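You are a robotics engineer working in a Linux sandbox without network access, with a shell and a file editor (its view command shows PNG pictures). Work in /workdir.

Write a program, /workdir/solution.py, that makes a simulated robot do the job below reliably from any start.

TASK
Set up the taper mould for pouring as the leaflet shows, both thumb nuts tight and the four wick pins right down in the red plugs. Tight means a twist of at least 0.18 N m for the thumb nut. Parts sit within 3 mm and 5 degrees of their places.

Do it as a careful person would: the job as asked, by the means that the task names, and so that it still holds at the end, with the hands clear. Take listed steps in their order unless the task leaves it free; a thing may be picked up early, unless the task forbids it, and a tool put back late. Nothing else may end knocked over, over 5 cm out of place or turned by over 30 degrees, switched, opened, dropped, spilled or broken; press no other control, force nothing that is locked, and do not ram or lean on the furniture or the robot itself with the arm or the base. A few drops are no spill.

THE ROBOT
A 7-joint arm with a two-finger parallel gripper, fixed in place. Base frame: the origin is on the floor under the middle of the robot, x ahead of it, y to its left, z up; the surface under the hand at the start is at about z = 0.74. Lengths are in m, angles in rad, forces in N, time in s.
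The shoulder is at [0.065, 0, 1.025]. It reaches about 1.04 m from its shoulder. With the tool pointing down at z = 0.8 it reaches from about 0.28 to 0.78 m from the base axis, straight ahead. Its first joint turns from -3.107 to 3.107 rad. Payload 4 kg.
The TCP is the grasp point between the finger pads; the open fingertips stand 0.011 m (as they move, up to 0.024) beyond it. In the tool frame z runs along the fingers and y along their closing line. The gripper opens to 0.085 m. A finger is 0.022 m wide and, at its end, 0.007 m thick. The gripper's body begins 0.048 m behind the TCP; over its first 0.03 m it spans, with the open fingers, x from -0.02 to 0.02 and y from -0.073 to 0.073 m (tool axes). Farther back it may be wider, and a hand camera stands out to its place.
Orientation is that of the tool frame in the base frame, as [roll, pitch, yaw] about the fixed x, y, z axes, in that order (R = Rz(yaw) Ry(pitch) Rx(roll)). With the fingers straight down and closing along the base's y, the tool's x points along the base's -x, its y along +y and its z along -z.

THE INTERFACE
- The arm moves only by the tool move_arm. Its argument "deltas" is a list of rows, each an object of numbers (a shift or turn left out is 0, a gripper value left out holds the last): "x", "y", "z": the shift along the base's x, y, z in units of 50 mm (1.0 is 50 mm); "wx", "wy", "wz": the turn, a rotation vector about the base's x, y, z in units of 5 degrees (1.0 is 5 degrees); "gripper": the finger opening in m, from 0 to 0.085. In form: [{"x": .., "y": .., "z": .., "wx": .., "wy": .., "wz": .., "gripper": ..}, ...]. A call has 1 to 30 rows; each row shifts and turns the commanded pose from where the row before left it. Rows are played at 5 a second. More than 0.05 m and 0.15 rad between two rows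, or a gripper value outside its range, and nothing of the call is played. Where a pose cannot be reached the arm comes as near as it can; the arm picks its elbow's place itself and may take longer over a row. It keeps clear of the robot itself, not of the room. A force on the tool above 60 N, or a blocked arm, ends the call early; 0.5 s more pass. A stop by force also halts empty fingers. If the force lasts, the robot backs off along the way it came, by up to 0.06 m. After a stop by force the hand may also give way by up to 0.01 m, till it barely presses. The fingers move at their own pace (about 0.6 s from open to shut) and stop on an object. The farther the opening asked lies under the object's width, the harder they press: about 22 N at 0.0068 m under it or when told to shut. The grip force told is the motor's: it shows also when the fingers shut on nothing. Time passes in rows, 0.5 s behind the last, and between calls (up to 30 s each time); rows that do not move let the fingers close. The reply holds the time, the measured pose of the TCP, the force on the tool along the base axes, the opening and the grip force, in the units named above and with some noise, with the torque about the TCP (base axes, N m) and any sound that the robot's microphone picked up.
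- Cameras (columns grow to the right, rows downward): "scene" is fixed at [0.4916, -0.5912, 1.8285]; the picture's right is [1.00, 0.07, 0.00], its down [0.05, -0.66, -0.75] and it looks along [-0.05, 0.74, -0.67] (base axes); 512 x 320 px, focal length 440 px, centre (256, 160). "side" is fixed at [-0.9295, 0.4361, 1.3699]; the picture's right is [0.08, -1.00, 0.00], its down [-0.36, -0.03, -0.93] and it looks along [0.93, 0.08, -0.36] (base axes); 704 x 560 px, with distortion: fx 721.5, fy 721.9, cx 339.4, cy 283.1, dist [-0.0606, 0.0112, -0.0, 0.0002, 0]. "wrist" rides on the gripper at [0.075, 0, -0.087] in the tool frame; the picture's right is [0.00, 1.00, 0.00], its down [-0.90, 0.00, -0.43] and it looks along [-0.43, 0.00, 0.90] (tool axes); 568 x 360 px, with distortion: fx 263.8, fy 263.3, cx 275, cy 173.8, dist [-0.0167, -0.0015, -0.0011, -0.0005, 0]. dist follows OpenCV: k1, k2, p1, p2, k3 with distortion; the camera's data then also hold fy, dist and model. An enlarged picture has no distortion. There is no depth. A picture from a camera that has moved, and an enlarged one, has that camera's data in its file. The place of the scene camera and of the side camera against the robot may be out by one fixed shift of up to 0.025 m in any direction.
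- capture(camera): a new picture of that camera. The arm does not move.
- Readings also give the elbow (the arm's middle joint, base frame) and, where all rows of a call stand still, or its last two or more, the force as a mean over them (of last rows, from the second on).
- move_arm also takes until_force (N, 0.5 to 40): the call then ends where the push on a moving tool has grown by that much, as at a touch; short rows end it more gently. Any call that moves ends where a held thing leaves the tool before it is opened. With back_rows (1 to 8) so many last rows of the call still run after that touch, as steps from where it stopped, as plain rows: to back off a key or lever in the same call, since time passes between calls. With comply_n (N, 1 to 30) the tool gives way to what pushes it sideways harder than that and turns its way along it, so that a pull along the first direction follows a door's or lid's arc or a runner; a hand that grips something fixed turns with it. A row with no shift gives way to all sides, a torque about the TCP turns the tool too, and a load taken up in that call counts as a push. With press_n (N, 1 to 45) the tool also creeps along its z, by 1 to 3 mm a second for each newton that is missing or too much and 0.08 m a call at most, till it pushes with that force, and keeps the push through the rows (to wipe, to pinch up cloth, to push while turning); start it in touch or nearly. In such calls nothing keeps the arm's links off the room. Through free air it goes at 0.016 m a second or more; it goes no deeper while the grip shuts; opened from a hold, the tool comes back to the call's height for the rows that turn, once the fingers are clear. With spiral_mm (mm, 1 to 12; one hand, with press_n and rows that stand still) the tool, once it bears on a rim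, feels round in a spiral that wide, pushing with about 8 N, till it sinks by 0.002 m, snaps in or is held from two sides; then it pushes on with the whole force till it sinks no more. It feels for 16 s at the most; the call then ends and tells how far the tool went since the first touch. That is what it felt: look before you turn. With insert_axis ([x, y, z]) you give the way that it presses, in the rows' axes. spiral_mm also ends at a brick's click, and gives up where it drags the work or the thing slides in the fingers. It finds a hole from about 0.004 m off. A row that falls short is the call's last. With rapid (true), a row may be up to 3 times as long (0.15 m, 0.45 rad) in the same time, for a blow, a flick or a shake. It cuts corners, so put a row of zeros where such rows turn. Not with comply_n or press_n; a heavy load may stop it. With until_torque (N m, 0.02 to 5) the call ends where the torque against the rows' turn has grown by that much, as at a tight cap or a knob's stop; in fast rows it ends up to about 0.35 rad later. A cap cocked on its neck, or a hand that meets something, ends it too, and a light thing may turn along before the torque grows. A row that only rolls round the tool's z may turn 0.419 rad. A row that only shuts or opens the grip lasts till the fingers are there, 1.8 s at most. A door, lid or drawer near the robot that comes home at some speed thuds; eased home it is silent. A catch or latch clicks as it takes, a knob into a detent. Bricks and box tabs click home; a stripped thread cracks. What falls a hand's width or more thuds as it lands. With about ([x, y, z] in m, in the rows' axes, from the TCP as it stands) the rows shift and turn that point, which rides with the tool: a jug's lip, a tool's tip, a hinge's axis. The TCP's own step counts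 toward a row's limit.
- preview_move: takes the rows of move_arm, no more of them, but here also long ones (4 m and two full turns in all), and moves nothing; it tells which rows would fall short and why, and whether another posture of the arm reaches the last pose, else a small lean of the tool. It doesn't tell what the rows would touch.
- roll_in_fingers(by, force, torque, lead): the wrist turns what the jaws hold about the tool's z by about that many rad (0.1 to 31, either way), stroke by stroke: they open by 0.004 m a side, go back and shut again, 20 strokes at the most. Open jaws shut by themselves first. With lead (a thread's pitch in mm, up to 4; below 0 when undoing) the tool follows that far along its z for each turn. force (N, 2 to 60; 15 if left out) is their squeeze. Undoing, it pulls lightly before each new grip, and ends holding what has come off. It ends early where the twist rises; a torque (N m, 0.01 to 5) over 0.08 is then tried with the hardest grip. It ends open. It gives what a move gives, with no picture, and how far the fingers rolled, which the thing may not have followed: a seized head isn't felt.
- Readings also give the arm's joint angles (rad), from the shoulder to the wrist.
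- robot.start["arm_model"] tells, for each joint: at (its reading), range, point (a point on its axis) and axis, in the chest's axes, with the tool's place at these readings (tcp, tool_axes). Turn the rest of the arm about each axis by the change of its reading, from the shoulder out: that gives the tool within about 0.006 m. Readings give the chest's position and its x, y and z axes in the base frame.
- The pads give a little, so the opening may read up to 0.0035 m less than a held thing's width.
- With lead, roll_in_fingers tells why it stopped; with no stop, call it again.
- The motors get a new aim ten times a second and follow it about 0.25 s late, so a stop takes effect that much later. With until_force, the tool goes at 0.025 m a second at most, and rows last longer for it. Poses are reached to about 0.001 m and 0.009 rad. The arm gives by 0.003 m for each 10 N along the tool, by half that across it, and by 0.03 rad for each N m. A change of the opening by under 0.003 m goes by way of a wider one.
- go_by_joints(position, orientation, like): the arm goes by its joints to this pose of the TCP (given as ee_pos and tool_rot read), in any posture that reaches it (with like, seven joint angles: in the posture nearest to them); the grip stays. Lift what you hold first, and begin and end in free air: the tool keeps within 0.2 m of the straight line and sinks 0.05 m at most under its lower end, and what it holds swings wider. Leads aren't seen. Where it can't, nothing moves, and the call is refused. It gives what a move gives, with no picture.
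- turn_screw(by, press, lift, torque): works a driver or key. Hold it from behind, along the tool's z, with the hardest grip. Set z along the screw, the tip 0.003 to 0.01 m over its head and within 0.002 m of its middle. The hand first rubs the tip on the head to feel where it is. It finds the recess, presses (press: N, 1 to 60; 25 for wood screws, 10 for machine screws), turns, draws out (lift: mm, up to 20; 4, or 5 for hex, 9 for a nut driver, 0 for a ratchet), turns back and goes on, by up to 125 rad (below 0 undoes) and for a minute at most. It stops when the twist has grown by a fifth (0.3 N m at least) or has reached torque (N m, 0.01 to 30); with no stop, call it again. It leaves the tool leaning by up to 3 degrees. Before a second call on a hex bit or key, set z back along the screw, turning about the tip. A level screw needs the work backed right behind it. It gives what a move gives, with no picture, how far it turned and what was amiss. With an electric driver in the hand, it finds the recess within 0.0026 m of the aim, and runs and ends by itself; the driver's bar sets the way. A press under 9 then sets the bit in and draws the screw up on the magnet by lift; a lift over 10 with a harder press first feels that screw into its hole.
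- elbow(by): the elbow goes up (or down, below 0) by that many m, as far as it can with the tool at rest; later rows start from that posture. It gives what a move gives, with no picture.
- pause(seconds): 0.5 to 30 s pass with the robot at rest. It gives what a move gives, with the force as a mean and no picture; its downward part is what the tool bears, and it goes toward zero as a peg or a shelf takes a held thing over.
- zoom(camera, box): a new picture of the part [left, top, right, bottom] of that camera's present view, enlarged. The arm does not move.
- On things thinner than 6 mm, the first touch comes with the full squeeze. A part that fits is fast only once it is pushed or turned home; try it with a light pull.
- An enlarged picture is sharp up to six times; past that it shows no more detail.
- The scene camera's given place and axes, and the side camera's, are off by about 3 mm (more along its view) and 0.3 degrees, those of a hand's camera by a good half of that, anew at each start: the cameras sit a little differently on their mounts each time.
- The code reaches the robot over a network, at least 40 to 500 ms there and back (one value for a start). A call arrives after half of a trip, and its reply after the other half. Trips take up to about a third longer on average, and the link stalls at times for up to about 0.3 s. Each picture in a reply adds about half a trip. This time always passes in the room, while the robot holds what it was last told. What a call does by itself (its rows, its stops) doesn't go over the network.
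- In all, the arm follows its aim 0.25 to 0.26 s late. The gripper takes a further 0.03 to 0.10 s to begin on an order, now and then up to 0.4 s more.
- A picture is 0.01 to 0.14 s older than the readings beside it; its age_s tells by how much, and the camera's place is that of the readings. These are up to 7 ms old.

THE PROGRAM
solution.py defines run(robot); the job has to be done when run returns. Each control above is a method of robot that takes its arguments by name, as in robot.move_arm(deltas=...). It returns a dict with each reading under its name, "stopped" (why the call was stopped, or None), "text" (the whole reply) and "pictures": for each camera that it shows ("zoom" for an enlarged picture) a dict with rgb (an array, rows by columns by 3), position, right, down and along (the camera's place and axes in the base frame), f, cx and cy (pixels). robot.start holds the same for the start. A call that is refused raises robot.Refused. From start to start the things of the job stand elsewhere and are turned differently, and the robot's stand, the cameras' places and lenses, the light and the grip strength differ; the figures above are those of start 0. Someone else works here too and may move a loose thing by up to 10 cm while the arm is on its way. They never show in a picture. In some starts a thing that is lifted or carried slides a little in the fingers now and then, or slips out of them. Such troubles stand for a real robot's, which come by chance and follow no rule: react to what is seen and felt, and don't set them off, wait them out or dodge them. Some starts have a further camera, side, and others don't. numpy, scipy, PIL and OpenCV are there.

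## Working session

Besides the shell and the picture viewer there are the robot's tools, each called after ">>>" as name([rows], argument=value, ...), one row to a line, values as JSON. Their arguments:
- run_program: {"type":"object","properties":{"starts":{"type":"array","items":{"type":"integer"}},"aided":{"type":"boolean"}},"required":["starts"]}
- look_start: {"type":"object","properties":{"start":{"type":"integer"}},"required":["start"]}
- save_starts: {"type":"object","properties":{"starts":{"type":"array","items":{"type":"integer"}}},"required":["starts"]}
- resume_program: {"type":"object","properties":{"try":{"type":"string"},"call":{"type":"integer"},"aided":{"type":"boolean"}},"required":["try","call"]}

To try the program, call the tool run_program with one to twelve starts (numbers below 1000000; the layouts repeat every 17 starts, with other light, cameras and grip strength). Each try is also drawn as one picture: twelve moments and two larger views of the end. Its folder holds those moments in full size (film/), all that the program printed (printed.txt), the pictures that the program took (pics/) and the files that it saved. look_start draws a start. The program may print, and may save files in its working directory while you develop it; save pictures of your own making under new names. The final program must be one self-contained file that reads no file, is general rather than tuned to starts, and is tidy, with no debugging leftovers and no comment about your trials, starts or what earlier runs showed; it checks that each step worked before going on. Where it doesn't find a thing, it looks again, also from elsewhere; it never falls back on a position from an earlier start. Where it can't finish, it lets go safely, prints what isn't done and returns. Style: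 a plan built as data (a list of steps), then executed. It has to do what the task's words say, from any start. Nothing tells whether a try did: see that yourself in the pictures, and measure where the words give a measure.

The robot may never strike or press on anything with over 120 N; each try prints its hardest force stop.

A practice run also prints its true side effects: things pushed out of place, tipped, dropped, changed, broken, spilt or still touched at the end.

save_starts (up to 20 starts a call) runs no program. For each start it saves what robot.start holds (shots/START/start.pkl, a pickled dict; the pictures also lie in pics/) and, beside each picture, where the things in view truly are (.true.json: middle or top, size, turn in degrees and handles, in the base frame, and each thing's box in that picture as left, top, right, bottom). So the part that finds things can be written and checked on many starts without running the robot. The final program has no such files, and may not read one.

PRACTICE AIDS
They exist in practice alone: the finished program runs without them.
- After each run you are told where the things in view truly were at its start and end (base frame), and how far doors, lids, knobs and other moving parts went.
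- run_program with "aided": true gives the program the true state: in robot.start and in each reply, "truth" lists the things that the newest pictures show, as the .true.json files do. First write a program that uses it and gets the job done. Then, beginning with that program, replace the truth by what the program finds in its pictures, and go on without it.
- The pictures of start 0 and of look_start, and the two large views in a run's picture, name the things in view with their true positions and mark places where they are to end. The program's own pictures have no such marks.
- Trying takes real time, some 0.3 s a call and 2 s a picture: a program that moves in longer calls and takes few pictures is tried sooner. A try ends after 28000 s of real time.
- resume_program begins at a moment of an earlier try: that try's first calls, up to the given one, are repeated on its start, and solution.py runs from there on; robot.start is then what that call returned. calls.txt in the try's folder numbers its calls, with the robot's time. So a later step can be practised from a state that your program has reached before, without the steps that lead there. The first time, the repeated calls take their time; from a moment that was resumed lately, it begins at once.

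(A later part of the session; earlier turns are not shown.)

>>> run_program(starts=[140,141,142,143,144,145,146,147,148,149,150,151], aided=true)

```text
start 140: the program ran to its end; ended at 2715 s after 1012 calls; force stops 0; side effects: none; picture: runs/025_start140/film.png
truly, at the start (base frame, m): mould base middle [0.407, 0.377, 0.817], turned 45.0 degrees; tip plug middle [0.096, 0.661, 0.752], turned 165.0 degrees; tip plug middle [0.097, 0.488, 0.752], turned -137.0 degrees; tip plug middle [0.182, 0.446, 0.752], turned 121.0 degrees; tip plug middle [0.235, 0.511, 0.752], turned 109.0 degrees; mould tube middle [0.335, 0.566, 0.785], turned 119.0 degrees; mould tube middle [0.385, 0.487, 0.785], turned -136.0 degrees; mould tube middle [0.132, 0.83, 0.785], turned -108.0 degrees; mould tube middle [0.237, 0.598, 0.785], turned 24.0 degrees; pouring head middle [0.288, 0.741, 0.752], turned -42.0 degrees; pin guide middle [0.711, 0.351, 0.756], turned -45.0 degrees; wick pin middle [0.565, 0.37, 0.812], turned -45.0 degrees; wick pin middle [0.6, 0.335, 0.812], turned -45.0 degrees; wick pin middle [0.633, 0.299, 0.812], turned -45.0 degrees; wick pin middle [0.669, 0.263, 0.812], turned -45.0 degrees; thumb nut middle [0.45, 0.26, 0.747], turned 18.0 degrees
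truly, at the end (base frame, m): mould base middle [0.407, 0.377, 0.817], turned 45.0 degrees; tip plug middle [0.391, 0.361, 0.764], turned 144.0 degrees; tip plug middle [0.358, 0.328, 0.764], turned -147.0 degrees; tip plug middle [0.424, 0.393, 0.764], turned 124.0 degrees; tip plug middle [0.457, 0.425, 0.764], turned 123.0 degrees; mould tube middle [0.391, 0.361, 0.811], turned 101.0 degrees; mould tube middle [0.358, 0.328, 0.811], turned -155.0 degrees; mould tube middle [0.456, 0.426, 0.811], turned -136.0 degrees; mould tube middle [0.424, 0.394, 0.811], turned -3.0 degrees; pouring head middle [0.407, 0.377, 0.862], turned -135.0 degrees; pin guide middle [0.408, 0.377, 0.878], turned 45.0 degrees; wick pin middle [0.391, 0.361, 0.832], turned -1.0 degrees; wick pin middle [0.424, 0.394, 0.832], turned 14.0 degrees; wick pin middle [0.358, 0.329, 0.832], turned -9.0 degrees; wick pin middle [0.457, 0.426, 0.832], turned -179.0 degrees; thumb nut middle [0.326, 0.296, 0.889], turned -57.0 degrees
slot 2 [('pin', 1)]
practice drop pin
wick pin 1 through the guide: the pin has left the fingers
wick pin 4 through the guide: the hand met something on its way down
wick pin 4 through the guide: the fingers did not close on the pin
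wick pin 4 through the guide: the fingers did not close on the pin
wick pin 4 through the guide: the pin has left the fingers
wick pin 4 through the guide: the fingers did not close on the pin
calls 1012 real 4162 cpu 326

start 141: the program ran to its end; ended at 1425 s after 564 calls; force stops 0; side effects: none; picture: runs/025_start141/film.png
truly, at the start (base frame, m): mould base middle [0.492, 0.159, 0.817], turned 25.0 degrees; tip plug middle [0.578, 0.549, 0.752], turned -8.0 degrees; tip plug middle [0.399, 0.386, 0.752], turned -100.0 degrees; tip plug middle [0.463, 0.429, 0.752], turned -110.0 degrees; tip plug middle [0.479, 0.347, 0.752], turned -8.0 degrees; mould tube middle [0.343, 0.404, 0.785], turned 53.0 degrees; mould tube middle [0.437, 0.548, 0.785], turned 124.0 degrees; mould tube middle [0.556, 0.488, 0.795], turned 68.0 degrees; mould tube middle [0.609, 0.432, 0.775], turned 29.0 degrees; pouring head middle [0.638, 0.445, 0.752], turned -88.0 degrees; pin guide middle [0.651, -0.155, 0.756], turned -90.0 degrees; wick pin middle [0.565, -0.059, 0.812], turned -95.0 degrees; wick pin middle [0.56, -0.109, 0.812], turned -95.0 degrees; wick pin middle [0.553, -0.157, 0.812], turned -95.0 degrees; wick pin middle [0.548, -0.207, 0.812], turned -95.0 degrees; thumb nut middle [0.349, 0.016, 0.747], turned -93.0 degrees
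truly, at the end (base frame, m): mould base middle [0.492, 0.159, 0.817], turned 25.0 degrees; tip plug middle [0.577, 0.524, 0.752], turned -13.0 degrees; tip plug middle [0.429, 0.13, 0.764], turned -134.0 degrees; tip plug middle [0.512, 0.168, 0.764], turned -161.0 degrees; tip plug middle [0.471, 0.149, 0.764], turned -17.0 degrees; mould tube middle [0.343, 0.404, 0.785], turned 53.0 degrees; mould tube middle [0.437, 0.548, 0.785], turned 124.0 degrees; mould tube middle [0.556, 0.488, 0.795], turned 68.0 degrees; mould tube middle [0.609, 0.432, 0.775], turned 29.0 degrees; pouring head middle [0.638, 0.445, 0.752], turned -88.0 degrees; pin guide middle [0.651, -0.155, 0.756], turned -90.0 degrees; wick pin middle [0.565, -0.059, 0.812], turned -95.0 degrees; wick pin middle [0.56, -0.109, 0.812], turned -95.0 degrees; wick pin middle [0.553, -0.157, 0.812], turned -95.0 degrees; wick pin middle [0.548, -0.207, 0.812], turned -95.0 degrees; thumb nut middle [0.349, 0.016, 0.747], turned -93.0 degrees
slot 4 [('plug', 4)]
practice drop plug
plug 4 in its socket: the plug has left the fingers
Stopping: no plug can be made ready
Not done: plug 4 in its socket
Not done: tube 1 on its plug
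Not done: tube 2 on its plug
Not done: tube 3 on its plug
Not done: tube 4 on its plug
Not done: pouring head on the tubes
Not done: pin guide on the head
Not done: thumb nut 1 on its stud
Not done: thumb nut 1 run down
Not done: thumb nut 2 on its stud
Not done: thumb nut 2 snug
Not done: thumb nut 1 snug
Not done: thumb nut 2 tight
Not done: thumb nut 1 tight
Not done: thumb nut 2 still tight
Not done: wick pin 1 through the guide
Not done: wick pin 1 right down in its plug
Not done: wick pin 2 through the guide
Not done: wick pin 2 right down in its plug
Not done: wick pin 3 through the guide
Not done: wick pin 3 right down in its plug
Not done: wick pin 4 through the guide
Not done: wick pin 4 right down in its plug
Not done: the whole mould looked over
calls 561 real 1973 cpu 325

start 142: the program ran to its end; ended at 2195 s after 720 calls; force stops 0; side effects: none; picture: runs/025_start142/film.png
truly, at the start (base frame, m): mould base middle [0.478, -0.075, 0.817], turned 14.0 degrees; tip plug middle [0.51, 0.46, 0.752], turned 57.0 degrees; tip plug middle [0.337, 0.279, 0.752], turned -122.0 degrees; tip plug middle [0.581, 0.129, 0.752], turned -147.0 degrees; tip plug middle [0.525, 0.053, 0.752], turned -164.0 degrees; mould tube middle [0.764, 0.303, 0.785], turned 77.0 degrees; mould tube middle [0.345, 0.4, 0.785], turned -29.0 degrees; mould tube middle [0.477, 0.332, 0.785], turned 56.0 degrees; mould tube middle [0.437, 0.092, 0.785], turned -162.0 degrees; pouring head middle [0.641, 0.264, 0.752], turned -90.0 degrees; pin guide middle [0.646, -0.321, 0.756], turned -91.0 degrees; wick pin middle [0.558, -0.209, 0.812], turned -91.0 degrees; wick pin middle [0.557, -0.259, 0.812], turned -91.0 degrees; wick pin middle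 [0.553, -0.308, 0.812], turned -91.0 degrees; wick pin middle [0.552, -0.358, 0.812], turned -91.0 degrees; thumb nut middle [0.467, -0.254, 0.747], turned -89.0 degrees
truly, at the end (base frame, m): mould base middle [0.478, -0.075, 0.817], turned 14.0 degrees; tip plug middle [0.456, -0.081, 0.764], turned -9.0 degrees; tip plug middle [0.411, -0.092, 0.764], turned -151.0 degrees; tip plug middle [0.546, -0.058, 0.764], turned -146.0 degrees; tip plug middle [0.501, -0.069, 0.764], turned -145.0 degrees; mould tube middle [0.546, -0.058, 0.811], turned 42.0 degrees; mould tube middle [0.411, -0.092, 0.811], turned -128.0 degrees; mould tube middle [0.455, -0.081, 0.811], turned -5.0 degrees; mould tube middle [0.501, -0.069, 0.811], turned 180.0 degrees; pouring head middle [0.478, -0.075, 0.862], turned -166.0 degrees; pin guide middle [0.479, -0.074, 0.878], turned 14.0 degrees; wick pin middle [0.501, -0.068, 0.832], turned -30.0 degrees; wick pin middle [0.546, -0.058, 0.832], turned -138.0 degrees; wick pin middle [0.412, -0.092, 0.832], turned -31.0 degrees; wick pin middle [0.456, -0.08, 0.832], turned -43.0 degrees; thumb nut middle [0.367, -0.103, 0.889], turned -57.0 degrees
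slot 0 [('pin', 4)]
plug 2 in its socket: the plug is not as it was seen
thumb nut 2 on its stud: the nut has left the fingers
practice drop pin
wick pin 4 through the guide: the pin has left the fingers
calls 720 real 3576 cpu 207

start 143: the program ran to its end; ended at 1811 s after 634 calls; force stops 0; side effects: none; picture: runs/025_start143/film.png
truly, at the start (base frame, m): mould base middle [0.487, 0.417, 0.817], turned -45.0 degrees; tip plug middle [0.074, 0.575, 0.752], turned 14.0 degrees; tip plug middle [0.13, 0.381, 0.752], turned -60.0 degrees; tip plug middle [0.238, 0.351, 0.752], turned -52.0 degrees; tip plug middle [0.283, 0.277, 0.752], turned -123.0 degrees; mould tube middle [0.376, 0.401, 0.785], turned -52.0 degrees; mould tube middle [0.299, 0.339, 0.785], turned 12.0 degrees; mould tube middle [0.425, 0.314, 0.785], turned -72.0 degrees; mould tube middle [0.284, 0.461, 0.785], turned -81.0 degrees; pouring head middle [0.338, 0.765, 0.752], turned 91.0 degrees; pin guide middle [0.737, 0.242, 0.756], turned -46.0 degrees; wick pin middle [0.605, 0.245, 0.812], turned -43.0 degrees; wick pin middle [0.641, 0.211, 0.812], turned -43.0 degrees; wick pin middle [0.675, 0.176, 0.812], turned -43.0 degrees; wick pin middle [0.712, 0.142, 0.812], turned -43.0 degrees; thumb nut middle [0.479, 0.261, 0.747], turned -57.0 degrees
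truly, at the end (base frame, m): mould base middle [0.486, 0.417, 0.817], turned -45.0 degrees; tip plug middle [0.47, 0.432, 0.764], turned 18.0 degrees; tip plug middle [0.502, 0.4, 0.764], turned -89.0 degrees; tip plug middle [0.438, 0.465, 0.764], turned 16.0 degrees; tip plug middle [0.535, 0.367, 0.764], turned -170.0 degrees; mould tube middle [0.47, 0.432, 0.811], turned -4.0 degrees; mould tube middle [0.502, 0.4, 0.811], turned 12.0 degrees; mould tube middle [0.535, 0.367, 0.811], turned -116.0 degrees; mould tube middle [0.438, 0.465, 0.811], turned -31.0 degrees; pouring head middle [0.486, 0.416, 0.862], turned -45.0 degrees; pin guide middle [0.487, 0.416, 0.878], turned -45.0 degrees; wick pin middle [0.47, 0.433, 0.832], turned -12.0 degrees; wick pin middle [0.438, 0.465, 0.832], turned -6.0 degrees; wick pin middle [0.536, 0.368, 0.832], turned -2.0 degrees; wick pin middle [0.503, 0.4, 0.832], turned -19.0 degrees; thumb nut middle [0.405, 0.498, 0.888], turned -105.0 degrees
slot 5 [('tube', 2)]
plug 3 in its socket: the hand met something on its way down
practice drop tube
tube 2 on its plug: the tube has left the fingers
pouring head on the tubes: the head has left the fingers
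calls 632 real 3216 cpu 138

start 144: the program ran to its end; ended at 2185 s after 794 calls; force stops 0; side effects: none; picture: runs/025_start144/film.png
truly, at the start (base frame, m): mould base middle [0.446, 0.046, 0.817], turned -174.0 degrees; tip plug middle [0.355, 0.333, 0.752], turned -92.0 degrees; tip plug middle [0.415, 0.231, 0.752], turned -64.0 degrees; tip plug middle [0.471, 0.274, 0.752], turned 81.0 degrees; tip plug middle [0.383, 0.159, 0.752], turned 58.0 degrees; mould tube middle [0.471, 0.151, 0.785], turned -97.0 degrees; mould tube middle [0.728, 0.245, 0.785], turned 72.0 degrees; mould tube middle [0.572, 0.243, 0.795], turned -79.0 degrees; mould tube middle [0.413, 0.282, 0.785], turned -78.0 degrees; pouring head middle [0.633, 0.296, 0.752], turned -89.0 degrees; pin guide middle [0.637, -0.327, 0.756], turned -90.0 degrees; wick pin middle [0.545, -0.113, 0.812], turned -90.0 degrees; wick pin middle [0.545, -0.163, 0.812], turned -90.0 degrees; wick pin middle [0.543, -0.212, 0.812], turned -90.0 degrees; wick pin middle [0.542, -0.262, 0.812], turned -90.0 degrees; thumb nut middle [0.373, -0.172, 0.747], turned 26.0 degrees
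truly, at the end (base frame, m): mould base middle [0.446, 0.046, 0.817], turned -174.0 degrees; tip plug middle [0.377, 0.039, 0.764], turned -44.0 degrees; tip plug middle [0.514, 0.054, 0.764], turned -75.0 degrees; tip plug middle [0.423, 0.044, 0.764], turned 61.0 degrees; tip plug middle [0.468, 0.049, 0.764], turned 80.0 degrees; mould tube middle [0.468, 0.049, 0.811], turned -114.0 degrees; mould tube middle [0.514, 0.054, 0.811], turned 63.0 degrees; mould tube middle [0.423, 0.044, 0.811], turned -98.0 degrees; mould tube middle [0.376, 0.039, 0.811], turned -148.0 degrees; pouring head middle [0.446, 0.047, 0.862], turned -174.0 degrees; pin guide middle [0.446, 0.046, 0.878], turned 6.0 degrees; wick pin middle [0.515, 0.054, 0.832], turned -53.0 degrees; wick pin middle [0.378, 0.039, 0.832], turned -66.0 degrees; wick pin middle [0.469, 0.049, 0.832], turned -74.0 degrees; wick pin middle [0.424, 0.044, 0.832], turned -58.0 degrees; thumb nut middle [0.332, 0.034, 0.889], turned -6.0 degrees
slot 6 [('tube', 4)]
practice drop tube
tube 4 on its plug: the tube has left the fingers
tube 4 on its plug: something has been moved
tube 4 on its plug: the tube has left the fingers
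pin guide on the head: the fingers did not close on the guide
pin guide on the head: the fingers did not close on the guide
calls 794 real 3496 cpu 187

start 145: the program ran to its end; ended at 2273 s after 859 calls; force stops 0; side effects: none; picture: runs/025_start145/film.png
truly, at the start (base frame, m): mould base middle [0.379, 0.314, 0.817], turned 7.0 degrees; tip plug middle [0.047, 0.643, 0.752], turned 152.0 degrees; tip plug middle [0.1, 0.541, 0.752], turned 110.0 degrees; tip plug middle [0.214, 0.554, 0.752], turned -139.0 degrees; tip plug middle [0.228, 0.418, 0.752], turned 10.0 degrees; mould tube middle [0.473, 0.507, 0.785], turned 138.0 degrees; mould tube middle [0.266, 0.754, 0.785], turned -26.0 degrees; mould tube middle [0.347, 0.491, 0.785], turned 133.0 degrees; mould tube middle [0.258, 0.461, 0.785], turned 138.0 degrees; pouring head middle [0.365, 0.744, 0.752], turned -136.0 degrees; pin guide middle [0.711, 0.28, 0.756], turned -45.0 degrees; wick pin middle [0.574, 0.285, 0.812], turned -44.0 degrees; wick pin middle [0.61, 0.25, 0.812], turned -44.0 degrees; wick pin middle [0.644, 0.215, 0.812], turned -44.0 degrees; wick pin middle [0.68, 0.18, 0.812], turned -44.0 degrees; thumb nut middle [0.467, 0.183, 0.747], turned -73.0 degrees
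truly, at the end (base frame, m): mould base middle [0.379, 0.313, 0.817], turned 7.0 degrees; tip plug middle [0.311, 0.305, 0.764], turned 137.0 degrees; tip plug middle [0.402, 0.316, 0.764], turned 60.0 degrees; tip plug middle [0.356, 0.311, 0.764], turned -148.0 degrees; tip plug middle [0.447, 0.322, 0.764], turned 44.0 degrees; mould tube middle [0.401, 0.317, 0.811], turned 136.0 degrees; mould tube middle [0.447, 0.322, 0.811], turned -48.0 degrees; mould tube middle [0.356, 0.311, 0.811], turned 103.0 degrees; mould tube middle [0.311, 0.306, 0.811], turned 151.0 degrees; pouring head middle [0.379, 0.314, 0.862], turned -173.0 degrees; pin guide middle [0.379, 0.314, 0.878], turned -173.0 degrees; wick pin middle [0.447, 0.323, 0.832], turned -145.0 degrees; wick pin middle [0.31, 0.306, 0.832], turned -19.0 degrees; wick pin middle [0.402, 0.317, 0.832], turned -55.0 degrees; wick pin middle [0.356, 0.312, 0.832], turned -54.0 degrees; thumb nut middle [0.265, 0.299, 0.889], turned -153.0 degrees
slot 1 [('pin', 2)]
pouring head on the tubes: the head has left the fingers
pin guide on the head: the guide has left the fingers
thumb nut 2 on its stud: the nut has left the fingers
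practice drop pin
wick pin 2 through the guide: the pin has left the fingers
wick pin 3 through the guide: the pin is not as it was seen
calls 859 real 3699 cpu 248

start 146: the program ran to its end; ended at 1653 s after 615 calls; force stops 0; side effects: none; picture: runs/025_start146/film.png
truly, at the start (base frame, m): mould base middle [0.45, -0.158, 0.817], turned -178.0 degrees; tip plug middle [0.473, 0.348, 0.752], turned 154.0 degrees; tip plug middle [0.495, 0.283, 0.752], turned -8.0 degrees; tip plug middle [0.427, 0.157, 0.752], turned -81.0 degrees; tip plug middle [0.438, 0.033, 0.752], turned -155.0 degrees; mould tube middle [0.53, 0.033, 0.785], turned -40.0 degrees; mould tube middle [0.349, -0.017, 0.785], turned 69.0 degrees; mould tube middle [0.623, 0.005, 0.785], turned -101.0 degrees; mould tube middle [0.709, 0.225, 0.785], turned -4.0 degrees; pouring head middle [0.627, 0.242, 0.752], turned -92.0 degrees; pin guide middle [0.651, -0.39, 0.756], turned -92.0 degrees; wick pin middle [0.539, -0.279, 0.812], turned -83.0 degrees; wick pin middle [0.545, -0.329, 0.812], turned -83.0 degrees; wick pin middle [0.549, -0.377, 0.812], turned -83.0 degrees; wick pin middle [0.554, -0.427, 0.812], turned -83.0 degrees; thumb nut middle [0.428, -0.293, 0.747], turned -75.0 degrees
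truly, at the end (base frame, m): mould base middle [0.45, -0.157, 0.817], turned -178.0 degrees; tip plug middle [0.427, -0.159, 0.764], turned 79.0 degrees; tip plug middle [0.381, -0.16, 0.764], turned -64.0 degrees; tip plug middle [0.472, -0.156, 0.764], turned -121.0 degrees; tip plug middle [0.518, -0.154, 0.764], turned 165.0 degrees; mould tube middle [0.518, -0.154, 0.811], turned -39.0 degrees; mould tube middle [0.472, -0.156, 0.811], turned 69.0 degrees; mould tube middle [0.38, -0.16, 0.811], turned -152.0 degrees; mould tube middle [0.426, -0.159, 0.811], turned -50.0 degrees; pouring head middle [0.45, -0.157, 0.862], turned -178.0 degrees; pin guide middle [0.45, -0.157, 0.878], turned 2.0 degrees; wick pin middle [0.427, -0.158, 0.832], turned -58.0 degrees; wick pin middle [0.473, -0.156, 0.832], turned -52.0 degrees; wick pin middle [0.381, -0.16, 0.832], turned -59.0 degrees; wick pin middle [0.518, -0.154, 0.832], turned -63.0 degrees; thumb nut middle [0.335, -0.162, 0.889], turned -132.0 degrees
slot 9 [('guide', 1)]
plug 4 in its socket: the plug is not as it was seen
practice drop guide
pin guide on the head: the guide has left the fingers
calls 615 real 3067 cpu 153

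start 147: the program ran to its end; ended at 2195 s after 726 calls; force stops 0; side effects: none; picture: runs/025_start147/film.png
truly, at the start (base frame, m): mould base middle [0.217, 0.504, 0.817], turned 44.0 degrees; tip plug middle [0.031, 0.807, 0.752], turned 116.0 degrees; tip plug middle [-0.087, 0.674, 0.752], turned 77.0 degrees; tip plug middle [0.054, 0.586, 0.752], turned -28.0 degrees; tip plug middle [0.111, 0.557, 0.752], turned -168.0 degrees; mould tube middle [0.235, 0.634, 0.785], turned 91.0 degrees; mould tube middle [0.058, 0.689, 0.785], turned -156.0 degrees; mould tube middle [0.397, 0.507, 0.785], turned -14.0 degrees; mould tube middle [-0.024, 0.757, 0.785], turned -27.0 degrees; pouring head middle [0.172, 0.801, 0.752], turned -43.0 degrees; pin guide middle [0.568, 0.402, 0.756], turned -45.0 degrees; wick pin middle [0.452, 0.4, 0.812], turned -44.0 degrees; wick pin middle [0.487, 0.365, 0.812], turned -44.0 degrees; wick pin middle [0.521, 0.33, 0.812], turned -44.0 degrees; wick pin middle [0.556, 0.295, 0.812], turned -44.0 degrees; thumb nut middle [0.315, 0.365, 0.747], turned -17.0 degrees
truly, at the end (base frame, m): mould base middle [0.216, 0.505, 0.817], turned 44.0 degrees; tip plug middle [0.266, 0.552, 0.764], turned 42.0 degrees; tip plug middle [0.199, 0.489, 0.764], turned 70.0 degrees; tip plug middle [0.166, 0.457, 0.764], turned -47.0 degrees; tip plug middle [0.233, 0.52, 0.764], turned -150.0 degrees; mould tube middle [0.199, 0.489, 0.811], turned 89.0 degrees; mould tube middle [0.232, 0.52, 0.811], turned -166.0 degrees; mould tube middle [0.167, 0.456, 0.811], turned -20.0 degrees; mould tube middle [0.266, 0.552, 0.811], turned -51.0 degrees; pouring head middle [0.216, 0.505, 0.862],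 turned -136.0 degrees; pin guide middle [0.216, 0.504, 0.878], turned 44.0 degrees; wick pin middle [0.266, 0.553, 0.832], turned 10.0 degrees; wick pin middle [0.233, 0.52, 0.832], turned -3.0 degrees; wick pin middle [0.166, 0.457, 0.832], turned 0.0 degrees; wick pin middle [0.199, 0.489, 0.832], turned -11.0 degrees; thumb nut middle [0.134, 0.425, 0.889], turned -104.0 degrees
slot 11 [('nut', 2)]
plug 1 in its socket: the plug is not as it was seen
pin guide on the head: the fingers did not close on the guide
practice drop nut
thumb nut 2 on its stud: the nut has left the fingers
calls 726 real 3497 cpu 175

start 148: the program ran to its end; ended at 1785 s after 614 calls; force stops 0; side effects: none; picture: runs/025_start148/film.png
truly, at the start (base frame, m): mould base middle [0.511, 0.103, 0.817], turned -91.0 degrees; tip plug middle [0.41, 0.482, 0.752], turned 80.0 degrees; tip plug middle [0.37, 0.306, 0.752], turned -31.0 degrees; tip plug middle [0.477, 0.373, 0.752], turned 171.0 degrees; tip plug middle [0.486, 0.318, 0.752], turned -79.0 degrees; mould tube middle [0.562, 0.541, 0.785], turned -28.0 degrees; mould tube middle [0.345, 0.199, 0.785], turned -12.0 degrees; mould tube middle [0.425, 0.101, 0.785], turned -102.0 degrees; mould tube middle [0.373, 0.134, 0.785], turned -113.0 degrees; pouring head middle [0.717, 0.469, 0.752], turned -138.0 degrees; pin guide middle [0.651, -0.205, 0.756], turned -90.0 degrees; wick pin middle [0.556, -0.082, 0.812], turned -88.0 degrees; wick pin middle [0.558, -0.131, 0.812], turned -88.0 degrees; wick pin middle [0.558, -0.18, 0.812], turned -88.0 degrees; wick pin middle [0.56, -0.23, 0.812], turned -88.0 degrees; thumb nut middle [0.436, -0.073, 0.747], turned 153.0 degrees
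truly, at the end (base frame, m): mould base middle [0.511, 0.103, 0.817], turned -91.0 degrees; tip plug middle [0.51, 0.034, 0.764], turned 80.0 degrees; tip plug middle [0.511, 0.08, 0.764], turned -61.0 degrees; tip plug middle [0.511, 0.125, 0.764], turned 165.0 degrees; tip plug middle [0.513, 0.171, 0.764], turned -64.0 degrees; mould tube middle [0.513, 0.171, 0.811], turned -41.0 degrees; mould tube middle [0.51, 0.034, 0.811], turned 19.0 degrees; mould tube middle [0.51, 0.08, 0.811], turned -83.0 degrees; mould tube middle [0.511, 0.125, 0.811], turned -94.0 degrees; pouring head middle [0.511, 0.103, 0.862], turned -91.0 degrees; pin guide middle [0.511, 0.102, 0.878], turned 89.0 degrees; wick pin middle [0.511, 0.08, 0.832], turned -98.0 degrees; wick pin middle [0.512, 0.172, 0.832], turned -98.0 degrees; wick pin middle [0.512, 0.126, 0.832], turned -47.0 degrees; wick pin middle [0.51, 0.034, 0.832], turned -47.0 degrees; thumb nut middle [0.509, -0.012, 0.889], turned 6.0 degrees
slot 8 [('nut', 2)]
practice drop nut
thumb nut 2 on its stud: the nut has left the fingers
calls 614 real 3238 cpu 178

start 149: the program ran to its end; ended at 1649 s after 588 calls; force stops 0; side effects: none; picture: runs/025_start149/film.png
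truly, at the start (base frame, m): mould base middle [0.401, -0.054, 0.817], turned 82.0 degrees; tip plug middle [0.324, 0.414, 0.752], turned -42.0 degrees; tip plug middle [0.474, 0.249, 0.752], turned 115.0 degrees; tip plug middle [0.418, 0.213, 0.752], turned 94.0 degrees; tip plug middle [0.492, 0.096, 0.752], turned -164.0 degrees; mould tube middle [0.52, 0.012, 0.785], turned 166.0 degrees; mould tube middle [0.308, 0.198, 0.785], turned -22.0 degrees; mould tube middle [0.575, -0.084, 0.785], turned -168.0 degrees; mould tube middle [0.63, -0.064, 0.785], turned 168.0 degrees; pouring head middle [0.634, 0.184, 0.752], turned 88.0 degrees; pin guide middle [0.651, -0.305, 0.756], turned -90.0 degrees; wick pin middle [0.567, -0.175, 0.812], turned -97.0 degrees; wick pin middle [0.562, -0.224, 0.812], turned -97.0 degrees; wick pin middle [0.554, -0.272, 0.812], turned -97.0 degrees; wick pin middle [0.548, -0.322, 0.812], turned -97.0 degrees; thumb nut middle [0.485, -0.265, 0.747], turned -105.0 degrees
truly, at the end (base frame, m): mould base middle [0.401, -0.054, 0.817], turned 82.0 degrees; tip plug middle [0.404, -0.031, 0.764], turned -51.0 degrees; tip plug middle [0.398, -0.076, 0.764], turned 51.0 degrees; tip plug middle [0.392, -0.122, 0.764], turned 31.0 degrees; tip plug middle [0.41, 0.015, 0.764], turned -106.0 degrees; mould tube middle [0.41, 0.015, 0.811], turned -168.0 degrees; mould tube middle [0.404, -0.031, 0.811], turned -1.0 degrees; mould tube middle [0.398, -0.076, 0.811], turned -150.0 degrees; mould tube middle [0.392, -0.122, 0.811], turned 72.0 degrees; pouring head middle [0.401, -0.054, 0.862], turned -98.0 degrees; pin guide middle [0.401, -0.053, 0.878], turned -98.0 degrees; wick pin middle [0.403, -0.031, 0.832],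 turned -42.0 degrees; wick pin middle [0.392, -0.122, 0.832], turned -52.0 degrees; wick pin middle [0.41, 0.015, 0.832], turned -70.0 degrees; wick pin middle [0.397, -0.076, 0.832], turned -81.0 degrees; thumb nut middle [0.386, -0.168, 0.889], turned 176.0 degrees
slot 7 [('nut', 1)]
practice drop nut
thumb nut 1 on its stud: the nut has left the fingers
calls 588 real 3094 cpu 159

start 150: the program ran to its end; ended at 2009 s after 694 calls; force stops 0; side effects: none; picture: runs/025_start150/film.png
truly, at the start (base frame, m): mould base middle [0.32, 0.371, 0.817], turned -136.0 degrees; tip plug middle [0.051, 0.829, 0.752], turned -7.0 degrees; tip plug middle [0.049, 0.623, 0.752], turned -66.0 degrees; tip plug middle [0.124, 0.549, 0.752], turned 77.0 degrees; tip plug middle [0.218, 0.527, 0.752], turned -131.0 degrees; mould tube middle [0.016, 0.582, 0.785], turned -48.0 degrees; mould tube middle [0.319, 0.568, 0.785], turned 56.0 degrees; mould tube middle [0.151, 0.738, 0.795], turned -156.0 degrees; mould tube middle [0.104, 0.656, 0.785], turned 122.0 degrees; pouring head middle [0.207, 0.766, 0.752], turned -43.0 degrees; pin guide middle [0.657, 0.317, 0.756], turned -46.0 degrees; wick pin middle [0.514, 0.336, 0.812], turned -46.0 degrees; wick pin middle [0.548, 0.3, 0.812], turned -46.0 degrees; wick pin middle [0.58, 0.263, 0.812], turned -46.0 degrees; wick pin middle [0.615, 0.227, 0.812], turned -46.0 degrees; thumb nut middle [0.427, 0.207, 0.747], turned -72.0 degrees
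truly, at the end (base frame, m): mould base middle [0.319, 0.371, 0.817], turned -136.0 degrees; tip plug middle [0.369, 0.419, 0.764], turned -179.0 degrees; tip plug middle [0.27, 0.323, 0.764], turned -32.0 degrees; tip plug middle [0.335, 0.387, 0.764], turned 77.0 degrees; tip plug middle [0.302, 0.354, 0.764], turned -157.0 degrees; mould tube middle [0.269, 0.322, 0.811], turned -69.0 degrees; mould tube middle [0.302, 0.354, 0.811], turned 56.0 degrees; mould tube middle [0.369, 0.419, 0.811], turned -169.0 degrees; mould tube middle [0.335, 0.386, 0.811], turned 116.0 degrees; pouring head middle [0.319, 0.371, 0.862], turned -136.0 degrees; pin guide middle [0.319, 0.371, 0.878], turned 44.0 degrees; wick pin middle [0.303, 0.354, 0.832], turned -28.0 degrees; wick pin middle [0.269, 0.323, 0.832], turned -17.0 degrees; wick pin middle [0.335, 0.387, 0.832], turned -4.0 degrees; wick pin middle [0.368, 0.419, 0.832], turned 17.0 degrees; thumb nut middle [0.237, 0.29, 0.889], turned -108.0 degrees
slot 3 [('plug', 2)]
practice drop plug
plug 2 in its socket: the plug has left the fingers
thumb nut 2 on its stud: the nut has left the fingers
calls 694 real 3330 cpu 166

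start 151: the program ran to its end; ended at 2386 s after 861 calls; force stops 0; side effects: none; picture: runs/025_start151/film.png
truly, at the start (base frame, m): mould base middle [0.425, 0.063, 0.817], turned 21.0 degrees; tip plug middle [0.325, 0.433, 0.752], turned -18.0 degrees; tip plug middle [0.328, 0.333, 0.752], turned -26.0 degrees; tip plug middle [0.514, 0.264, 0.752], turned 8.0 degrees; tip plug middle [0.366, 0.205, 0.752], turned -147.0 degrees; mould tube middle [0.556, 0.46, 0.785], turned -62.0 degrees; mould tube middle [0.652, 0.1, 0.785], turned 94.0 degrees; mould tube middle [0.55, 0.185, 0.753], turned -83.0 degrees; mould tube middle [0.611, 0.002, 0.785], turned -71.0 degrees; pouring head middle [0.725, 0.483, 0.752], turned 65.0 degrees; pin guide middle [0.641, -0.213, 0.756], turned -93.0 degrees; wick pin middle [0.532, -0.147, 0.812], turned -87.0 degrees; wick pin middle [0.535, -0.197, 0.812], turned -87.0 degrees; wick pin middle [0.535, -0.246, 0.812], turned -87.0 degrees; wick pin middle [0.538, -0.296, 0.812], turned -87.0 degrees; thumb nut middle [0.355, -0.072, 0.747], turned -56.0 degrees
truly, at the end (base frame, m): mould base middle [0.425, 0.063, 0.817], turned 21.0 degrees; tip plug middle [0.403, 0.055, 0.764], turned -56.0 degrees; tip plug middle [0.489, 0.088, 0.764], turned -85.0 degrees; tip plug middle [0.446, 0.071, 0.764], turned -30.0 degrees; tip plug middle [0.361, 0.038, 0.764], turned 163.0 degrees; mould tube middle [0.403, 0.055, 0.811], turned -92.0 degrees; mould tube middle [0.446, 0.071, 0.811], turned 113.0 degrees; mould tube middle [0.489, 0.088, 0.811], turned -29.0 degrees; mould tube middle [0.361, 0.039, 0.811], turned -41.0 degrees; pouring head middle [0.425, 0.063, 0.862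], turned 21.0 degrees; pin guide middle [0.425, 0.064, 0.878], turned -159.0 degrees; wick pin middle [0.403, 0.056, 0.832], turned -60.0 degrees; wick pin middle [0.49, 0.088, 0.832], turned -21.0 degrees; wick pin middle [0.36, 0.039, 0.832], turned -51.0 degrees; wick pin middle [0.446, 0.072, 0.832], turned -41.0 degrees; thumb nut middle [0.317, 0.022, 0.889], turned -95.0 degrees
slot 10 [('head', 1)]
tube 2 on its plug: the tube has left the fingers
tube 4 on its plug: the hand met something on its way down
tube 4 on its plug: the tube has left the fingers
practice drop head
pouring head on the tubes: the head has left the fingers
pin guide on the head: the fingers did not close on the guide
calls 861 real 3750 cpu 253
```

```bash
cd /workdir; grep -n "^>\|^!!\|^\*\*\|stock\|examine" runs/025_start141/trace.txt | sed -n '/PRACTICE/,$p' | cut -c1-200 | head -90
```

```text
201:** PRACTICE DROP plug [ 576.8  549.4  871.1]
202:!! Setback the plug has left the fingers
203:> recover
205:> inspect
220:> search
228:   stock missing [('plug', 1)] leaflet True [('head', 2, 1), ('guide', 3, 4), ('nut', 163, 0), ('nut', 2, 0), ('tube', 2, 1), ('tube', 1, 57), ('tube', 3, 1), ('tube', 3, 0), ('pin', 2, 1), ('pin'
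262:   stock missing [('plug', 1)] leaflet True [('head', 2, 1), ('guide', 3, 4), ('nut', 163, 0), ('nut', 2, 0), ('tube', 2, 1), ('tube', 1, 57), ('tube', 3, 1), ('tube', 3, 0), ('pin', 2, 1), ('pin'
278:> study ('plug', [577.0, 531.0, 745.0], 1)
284:     examine plug pics 312 318 c14 cpu1 q0.95 [ 577.0  530.0  747.0] l0 e1;
285:   stock missing [] leaflet True [('head', 2, 1), ('guide', 3, 4), ('nut', 163, 0), ('nut', 2, 0), ('tube', 2, 1), ('tube', 1, 57), ('tube', 3, 1), ('tube', 3, 0), ('pin', 2, 1), ('pin', 3, 1), ('
286:> place ('plug', 69)
287:> fetch ('plug', 69)
288:> stage ('plug', [577.0, 530.0, 747.0], 0)
289:> drag ('plug', [577.0, 530.0, 747.0], 0)
297:> study ('plug', [521.0, 530.0, 747.0], 0)
302:     examine plug pics 327 333 c15 cpu3 q0.89 [ 577.0  529.0  746.0] l0 e2;
303:> search
304:> stage ('plug', [577.0, 529.0, 746.0], 0)
305:> drag ('plug', [577.0, 529.0, 746.0], 0)
312:> study ('plug', [521.0, 529.0, 746.0], 0)
318:     examine plug pics 341 348 c16 cpu3 q0.94 [ 577.0  528.0  746.0] l1 e1;
319:> search
320:> stage ('plug', [577.0, 528.0, 746.0], 1)
321:> drag ('plug', [577.0, 528.0, 746.0], 1)
328:> study ('plug', [521.0, 528.0, 746.0], 1)
333:     examine plug pics 356 362 c17 cpu12
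334:> search
346:   stock missing [('plug', 1)] leaflet True [('head', 2, 1), ('guide', 3, 4), ('nut', 163, 0), ('nut', 2, 0), ('tube', 2, 1), ('tube', 1, 57), ('tube', 3, 1), ('tube', 3, 0), ('pin', 2, 1), ('pin'
366:   stock missing [('plug', 1)] leaflet True [('head', 2, 1), ('guide', 3, 4), ('nut', 163, 0), ('nut', 2, 0), ('tube', 2, 1), ('tube', 1, 57), ('tube', 3, 1), ('tube', 3, 0), ('pin', 2, 1), ('pin'
385:> study ('plug', [577.0, 527.0, 746.0], 0)
393:     examine plug pics 477 484 c21 cpu1 q0.94 [ 577.0  525.0  746.0] l1 e1;
394:   stock missing [] leaflet True [('head', 2, 1), ('guide', 3, 4), ('nut', 163, 0), ('nut', 2, 0), ('tube', 2, 1), ('tube', 1, 57), ('tube', 3, 1), ('tube', 3, 0), ('pin', 2, 1), ('pin', 3, 1), ('
395:> stage ('plug', [577.0, 525.0, 746.0], 1)
396:> drag ('plug', [577.0, 525.0, 746.0], 1)
402:> study ('plug', [521.0, 525.0, 746.0], 1)
409:     examine plug pics 491 499 c22 cpu3 q0.94 [ 577.0  526.0  746.0] l0 e1;
410:> search
411:> stage ('plug', [577.0, 526.0, 746.0], 0)
412:> drag ('plug', [577.0, 526.0, 746.0], 0)
419:> study ('plug', [521.0, 526.0, 746.0], 0)
425:     examine plug pics 507 514 c23 cpu5 q0.96 [ 577.0  526.0  746.0] l1 e1;
426:> search
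427:> stage ('plug', [577.0, 526.0, 746.0], 1)
428:> drag ('plug', [577.0, 526.0, 746.0], 1)
434:> study ('plug', [521.0, 526.0, 746.0], 1)
440:     examine plug pics 521 528 c24 cpu5 q0.96 [ 577.0  525.0  746.0] l1 e1;
441:> search
442:> stage ('plug', [577.0, 525.0, 746.0], 1)
443:> drag ('plug', [577.0, 525.0, 746.0], 1)
449:> study ('plug', [521.0, 525.0, 746.0], 1)
455:     examine plug pics 535 542 c25 cpu3 q0.94 [ 577.0  525.0  746.0] l0 e1;
456:> search
457:> stage ('plug', [577.0, 525.0, 746.0], 0)
458:> drag ('plug', [577.0, 525.0, 746.0], 0)
465:> study ('plug', [521.0, 525.0, 746.0], 0)
471:     examine plug pics 550 557 c26 cpu3 q0.87 [ 577.0  525.0  746.0] l0 e2;
472:> search
473:!! Unfinished no plug can be made ready
474:> leave
```

View /workdir/runs/025_start141/film.png

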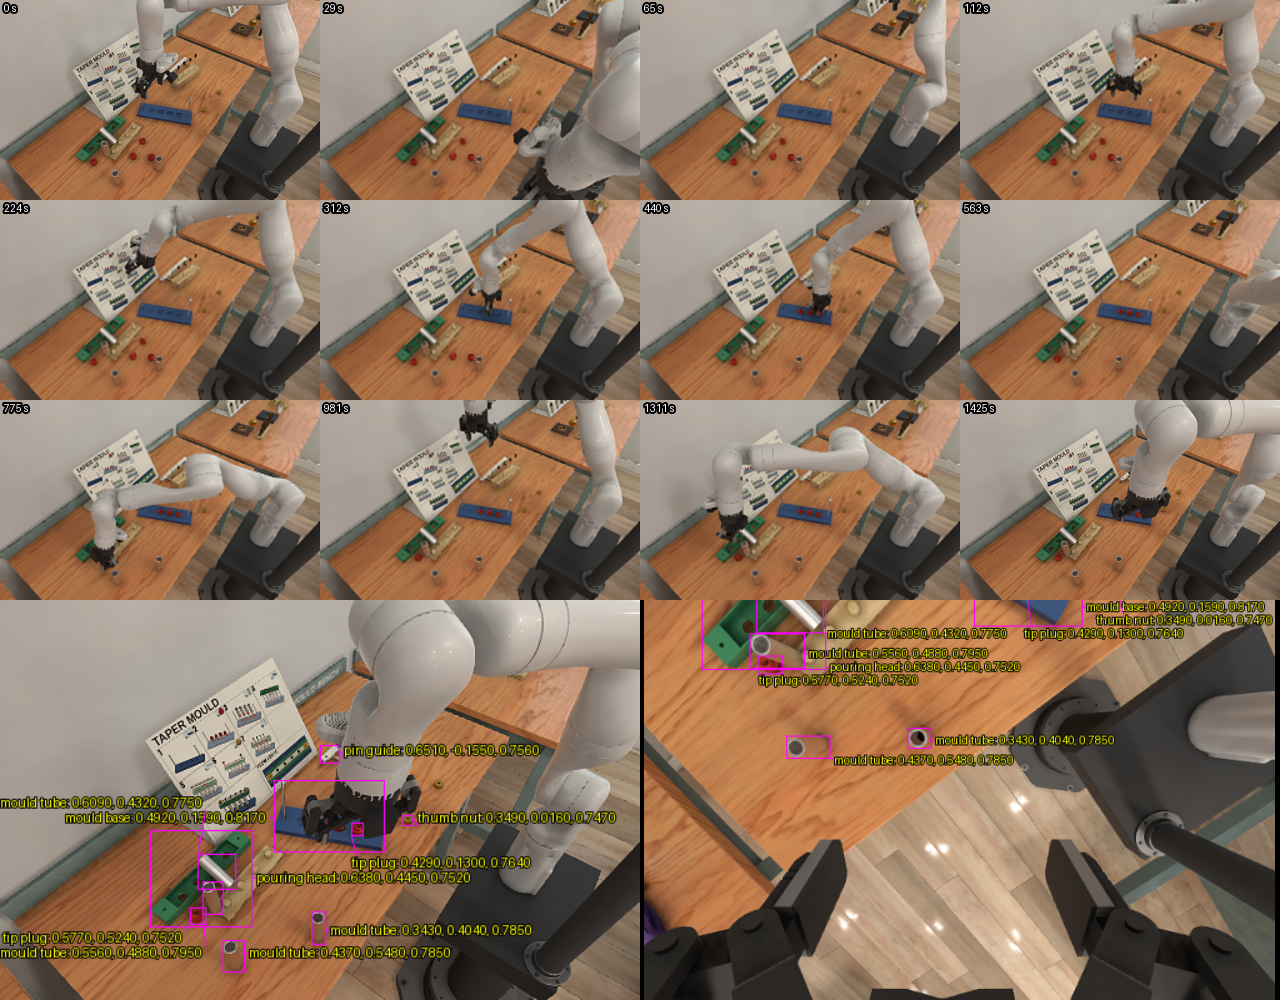

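```bash
cd /workdir; sed -n 286,297p runs/025_start141/trace.txt | cut -c1-200; cat dev/rec.py; cat dev/util.py | head -50
```

```text
> place ('plug', 69)
> fetch ('plug', 69)
> stage ('plug', [577.0, 530.0, 747.0], 0)
> drag ('plug', [577.0, 530.0, 747.0], 0)
   #319 t757 move[30]  p [ 538.7  517.6  938.4] F [-0.6 -0.5  0.1] w0.1 j2 0.8 j3 0.3 j7 -0.4 
   #320 t762 move[18]  p [ 576.2  544.3  923.9] F [ 0.6  0.2  0.4] w0.1 j2 1.1 j3 0.5 j7 -2.2 
   #321 t763 elbo[0] {'by': 0.3} p [ 576.2  544.3  924.1] F [-0.7 -0.3  0.1] w0.1 j2 1.1 j3 0.5 j7 -2.2 
   #322 t770 move[15] {'until_force': 3} p [ 578.7  542.5  788.7] F [ 0.0 -0.3 -0.2] w0.1 j2 1.2 j3 0.5 j7 -2.1 stopped in row 15: the force on the tool changed by as much as was asked; the commanded 
   #323 t771 move[2]  p [ 579.5  543.0  787.5] F [ 0.3  0.1  0.7] w0.1 j2 1.2 j3 0.5 j7 -2.1 
   #324 t775 move[19] {'until_force': 10} p [ 509.6  543.4  786.8] F [-0.4  0.3  0.2] w0.1 j2 1.1 j3 0.4 j7 -2.0 
   #325 t778 move[4] {'until_force': 20} p [ 510.1  542.3  827.2] F [ 0.0 -0.5 -0.1] w0.1 j2 1.0 j3 0.4 j7 -2.0 
> study ('plug', [521.0, 530.0, 747.0], 0)
"""Planning-only recovery test. usage: rec.py seed0 seed1 [v]"""
import sys; sys.path.insert(0,'/workdir/dev')
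import fake; from fake import *
def setup(seed):
    rng=np.random.default_rng(seed); R=World(seed%17,seed,0); fake.R=R; W=R.W
    sc=Scene.__new__(Scene); sc.base=R.base; sc.seated={}; sc.loose=R.things; sc.outline=W['outline']; sc.leaflet=W['leaflet']; sc.fixtures=W['fixtures']; sc.spots=W['spots']; sc.shunned=[]
    n=rng.integers(16); seat=SEATS[n]
    for q in SEATS[:n]:
        c=[t for t in sc.loose if t.kind is q.kind]; t=c[rng.integers(len(c))]; sc.loose.remove(t); sc.seated[q]=Thing(q.kind,sc.place_of(q,q.home))
    c=[t for t in sc.loose if t.kind is seat.kind]; t=c[rng.integers(len(c))]; k=t.kind
    others=[o for o in sc.things(t)]; fixed=R.fixed(); fixed=np.vstack([fixed,fixed-0.006*Z]); goal=sc.place_of(seat,seat.foot)[:3,3]
    def free(x): return min(within(W['outline'],p) for p in x.corners)>0.005 and all(norm(o.middle-x.middle)>0.3 or o.gap(x)>0.2*MM and x.gap(o)>0.2*MM for o in others) and clearance(x.place,k.solids,fixed)>-1*MM
    for _ in range(1000):
        u=np.clip(rng.uniform(-0.3,1.2),0,1); at=t.middle*(1-u)+goal*u; r=rng.random()
        Rm=np.eye(3) if r<(0.4 if k in(PLUG,NUT) else 0.15 if k is TUBE else 0.85) and k is not PIN else turn(math.pi*X) if r<0.65 and k in(PLUG,NUT) or k is HEAD and r<0.93 else turn(90*DEG*Y) if k.round else turn(90*DEG*X) if k is HEAD else np.eye(3)
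        if k is PIN: Rm=turn(87.7*DEG*Y)
        Rm=turn(rng.uniform(0,7)*Z)@Rm; cz=(k.skin@Rm.T)[:,2].min()
        xy=at[:2]+rng.normal(size=2)*0.025
        x=Thing(k,pose(np.r_[xy-(Rm@k.middle)[:2],BENCH-cz],Rm))
        l=carry(inverse(sc.base.place),x.middle)
        if k.round and k is not TUBE and abs(l[0])<0.13 and abs(l[1])<0.035:
            if k is PIN:
                Rm=turn(rng.uniform(0,7)*Z)@turn(79.3*DEG*Y); x=Thing(k,pose(np.r_[xy,BENCH+0.0255]-Rm@k.middle,Rm))
            else: x.place=shifted(x.place,0.0183*Z)
        if not free(x): continue
        d=unit(np.r_[rng.normal(size=2),0])
        for _ in range(int(rng.exponential(25)) if k.round and x.skin[:,2].min()<BENCH+0.005 and x.middle[2]<BENCH+0.02 else 0):
            y=Thing(k,shifted(x.place,d*2*MM))
            if not free(y): break
            x=y
        t.place=x.place; break
    for o in c:
        if o is not t: o.later=True
    return sc,seat,t
class J(S.Job):
    def __init__(s,sc): s.scene=sc; s.held=None; s.acts=[]; s.arm=s
    tool=np.eye(4)
    def take(s,t,m):
        s.scene.loose.remove(t); s.t=t; s.acts.append('take %s %.1f %.0f/%.0f w%.0f'%(t.kind.name,m.cost,180-lean(m.pick.tool)/DEG,180-lean(m.drop.tool)/DEG,m.hold.width*1e3)+' under'*bool(s.scene.from_under(t,m.pick.tool).any()))
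    def set_down(s,p): s.t.place=p; s.scene.loose.append(s.t); s.acts.append('down l%.0f'%(lean(p)/DEG))
    def travel(s,tool,*a): s.tl=tool
    def overhead(s,t): return t
    def go(s,*a,**k): s.top=a[0][2,3]<s.tl[2,3]; return True
    def shift(s,v,*a,**k): s.slide=v
    def rise(s,h): pass
    def study(s,t): s.target.place=shifted(s.target.place,s.slide*(1 if s.top else 0.9)) if t.kind.round or abs(t.place[2,1])<0.8 else shifted(level(t.place),s.slide); s.scene.loose.append(s.target); s.acts.append('%s %.0f p%.0f'%('drag' if s.top else 'push',norm(s.slide)*1e3,180-lean(s.tl)/DEG))
    def search(s,p): pass
    def drag(s,t): s.target=t; return S.Job.drag(s,t)
def plot(sc,t,name):
    im=np.full((700,700,3),255,'u1'); P=sc.obstacles(t); P=P[np.argsort(P[:,2])]; f=lambda p:(int(350-(p[1]-t.middle[1])*1400),int(350-(p[0]-t.middle[0])*1400))
    cv2.polylines(im,[np.array([f(p[0]) for p in sc.outline])],True,(0,150,200),1)
    for p in P: h=np.clip((p[2]-BENCH)/0.16,0,1); cv2.circle(im,f(p),2,(200*(1-h),200*(1-h),255*h),-1)
    for p in t.skin: cv2.circle(im,f(p),2,(0,160,0),-1)
    cv2.putText(im,name,(5,25),0,0.8,(0,0,0),2); cv2.imwrite(f'/tmp/rec_{name.split()[0]}.png',im)
def case(seed):
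    sc,seat,t=setup(seed); j=J(sc); t0=time.time(); desc='%d L%d %s l%.0f at %s r%.0f'%(seed,seed%17,t.kind.name,lean(t.place)/DEG,(t.middle*1e3).round().tolist(),norm((t.middle-SHOULDER)[:2])*1e3); res='OK'; p0=t.place
    try:
        for q in [q for q in SEATS if q.kind is seat.kind and q not in sc.seated]:
            j.fetch(q); sc.seated[q]=Thing(q.kind,sc.place_of(q,q.home))
            if j.t is t: break
            j.acts.pop()
    except Unfinished as e:
        res='FAIL '+str(e); plot(sc,t,desc)
    print(res,desc,'cpu%.0f'%(time.time()-t0),j.acts,flush=True)
if __name__=='__main__':
    for seed in (range(*map(int,sys.argv[1].split('-'))) if '-' in sys.argv[1] else map(int,sys.argv[1].split(','))): case(seed)
import sys, glob, pickle, json, importlib, os
import numpy as np, cv2
np.set_printoptions(precision=2,suppress=True,sign=' ',floatmode='fixed',linewidth=170)
def load_src():
    src=''.join(open(f).read() for f in sorted(glob.glob('/workdir/src/*.py')))
    if open('/workdir/dev/sol.py').read()!=src:
        t='/workdir/dev/sol.%d'%os.getpid(); open(t,'w').write(src); os.replace(t,'/workdir/dev/sol.py')
    sys.path.insert(0,'/workdir/dev')
    import sol
    return sol
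def pic(path):
    c=json.load(open(path[:-4]+'.json')); c['rgb']=cv2.imread(path)[...,::-1].copy(); return c
def draw(S,kind,place,view,im=None,col=(0,255,0),scale=1,reach=3):
    if im is None: im=cv2.resize(np.clip(view.rgb[...,::-1],0,255).astype('u1'),None,fx=scale,fy=scale,interpolation=cv2.INTER_CUBIC)
    P=S.model_edges(kind,place,view)[0]; W=S.carry(place,P); W=W[view.shows(W)]
    for u in view.project(W): cv2.circle(im,tuple(int(round(k)) for k in ((u+.5)*scale-.5)*16),16,(255,0,255),-1,cv2.LINE_AA,4)
    m=S.match_edges(kind,place,view,reach)
    for u in m.pixels: cv2.circle(im,tuple(int(round(k)) for k in ((u+.5)*scale-.5)*16),16,col,-1,cv2.LINE_AA,4)
    return im
def grid(ims,cols):
    H=max(i.shape[0] for i in ims); W=max(i.shape[1] for i in ims); rows=(len(ims)+cols-1)//cols
    M=np.zeros((rows*H,cols*W,3),np.uint8)
    for k,i in enumerate(ims): M[k//cols*H:k//cols*H+i.shape[0],k%cols*W:k%cols*W+i.shape[1]]=i
    return M
def logs():
    out={}
    for f in sorted(glob.glob('/workdir/runs/01[23]_start*/log.pkl')):
        out[int(f.split('start')[1].split('/')[0])]=pickle.load(open(f,'rb'))
    return out
def fits(S,run):
    K={k.name:k for k in S.SIGNS}; out=[]; P=zooms(run)
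    for k,g,p,s,r,vs in pickle.load(open(f'/workdir/runs/{run}/fits.pkl','rb')):
        def mk(vs=vs):
            V=[]
            for n,c,sc in vs:
                v=S.View(pic(P[n])); v.camera=c; v.screens=[(a,[S.Solid(*x) for x in b]) for a,b in sc]; V.append(v)
            return V
        out.append((K[k],g,p,s,r,mk))
    return out

def zooms(run):
    files=sorted(glob.glob(f'/workdir/runs/{run}/pics/*_zoom.png'),key=lambda f:int(os.path.basename(f).split('_')[0]))
    calls=[int(l.split()[0]) for l in open(f'/workdir/runs/{run}/calls.txt') if l.strip().endswith('zoom')]
    return dict(zip(calls[len(calls)-len(files):],files))

def rview(S,path,w=0.087,mount=None):
    v=S.View(pic(path)); v=v.behind([(v.camera@S.inverse(S.LENS),S.hand(w))])
    if mount is not None: v.camera=v.camera@mount
    return v
def truth(layout):
```

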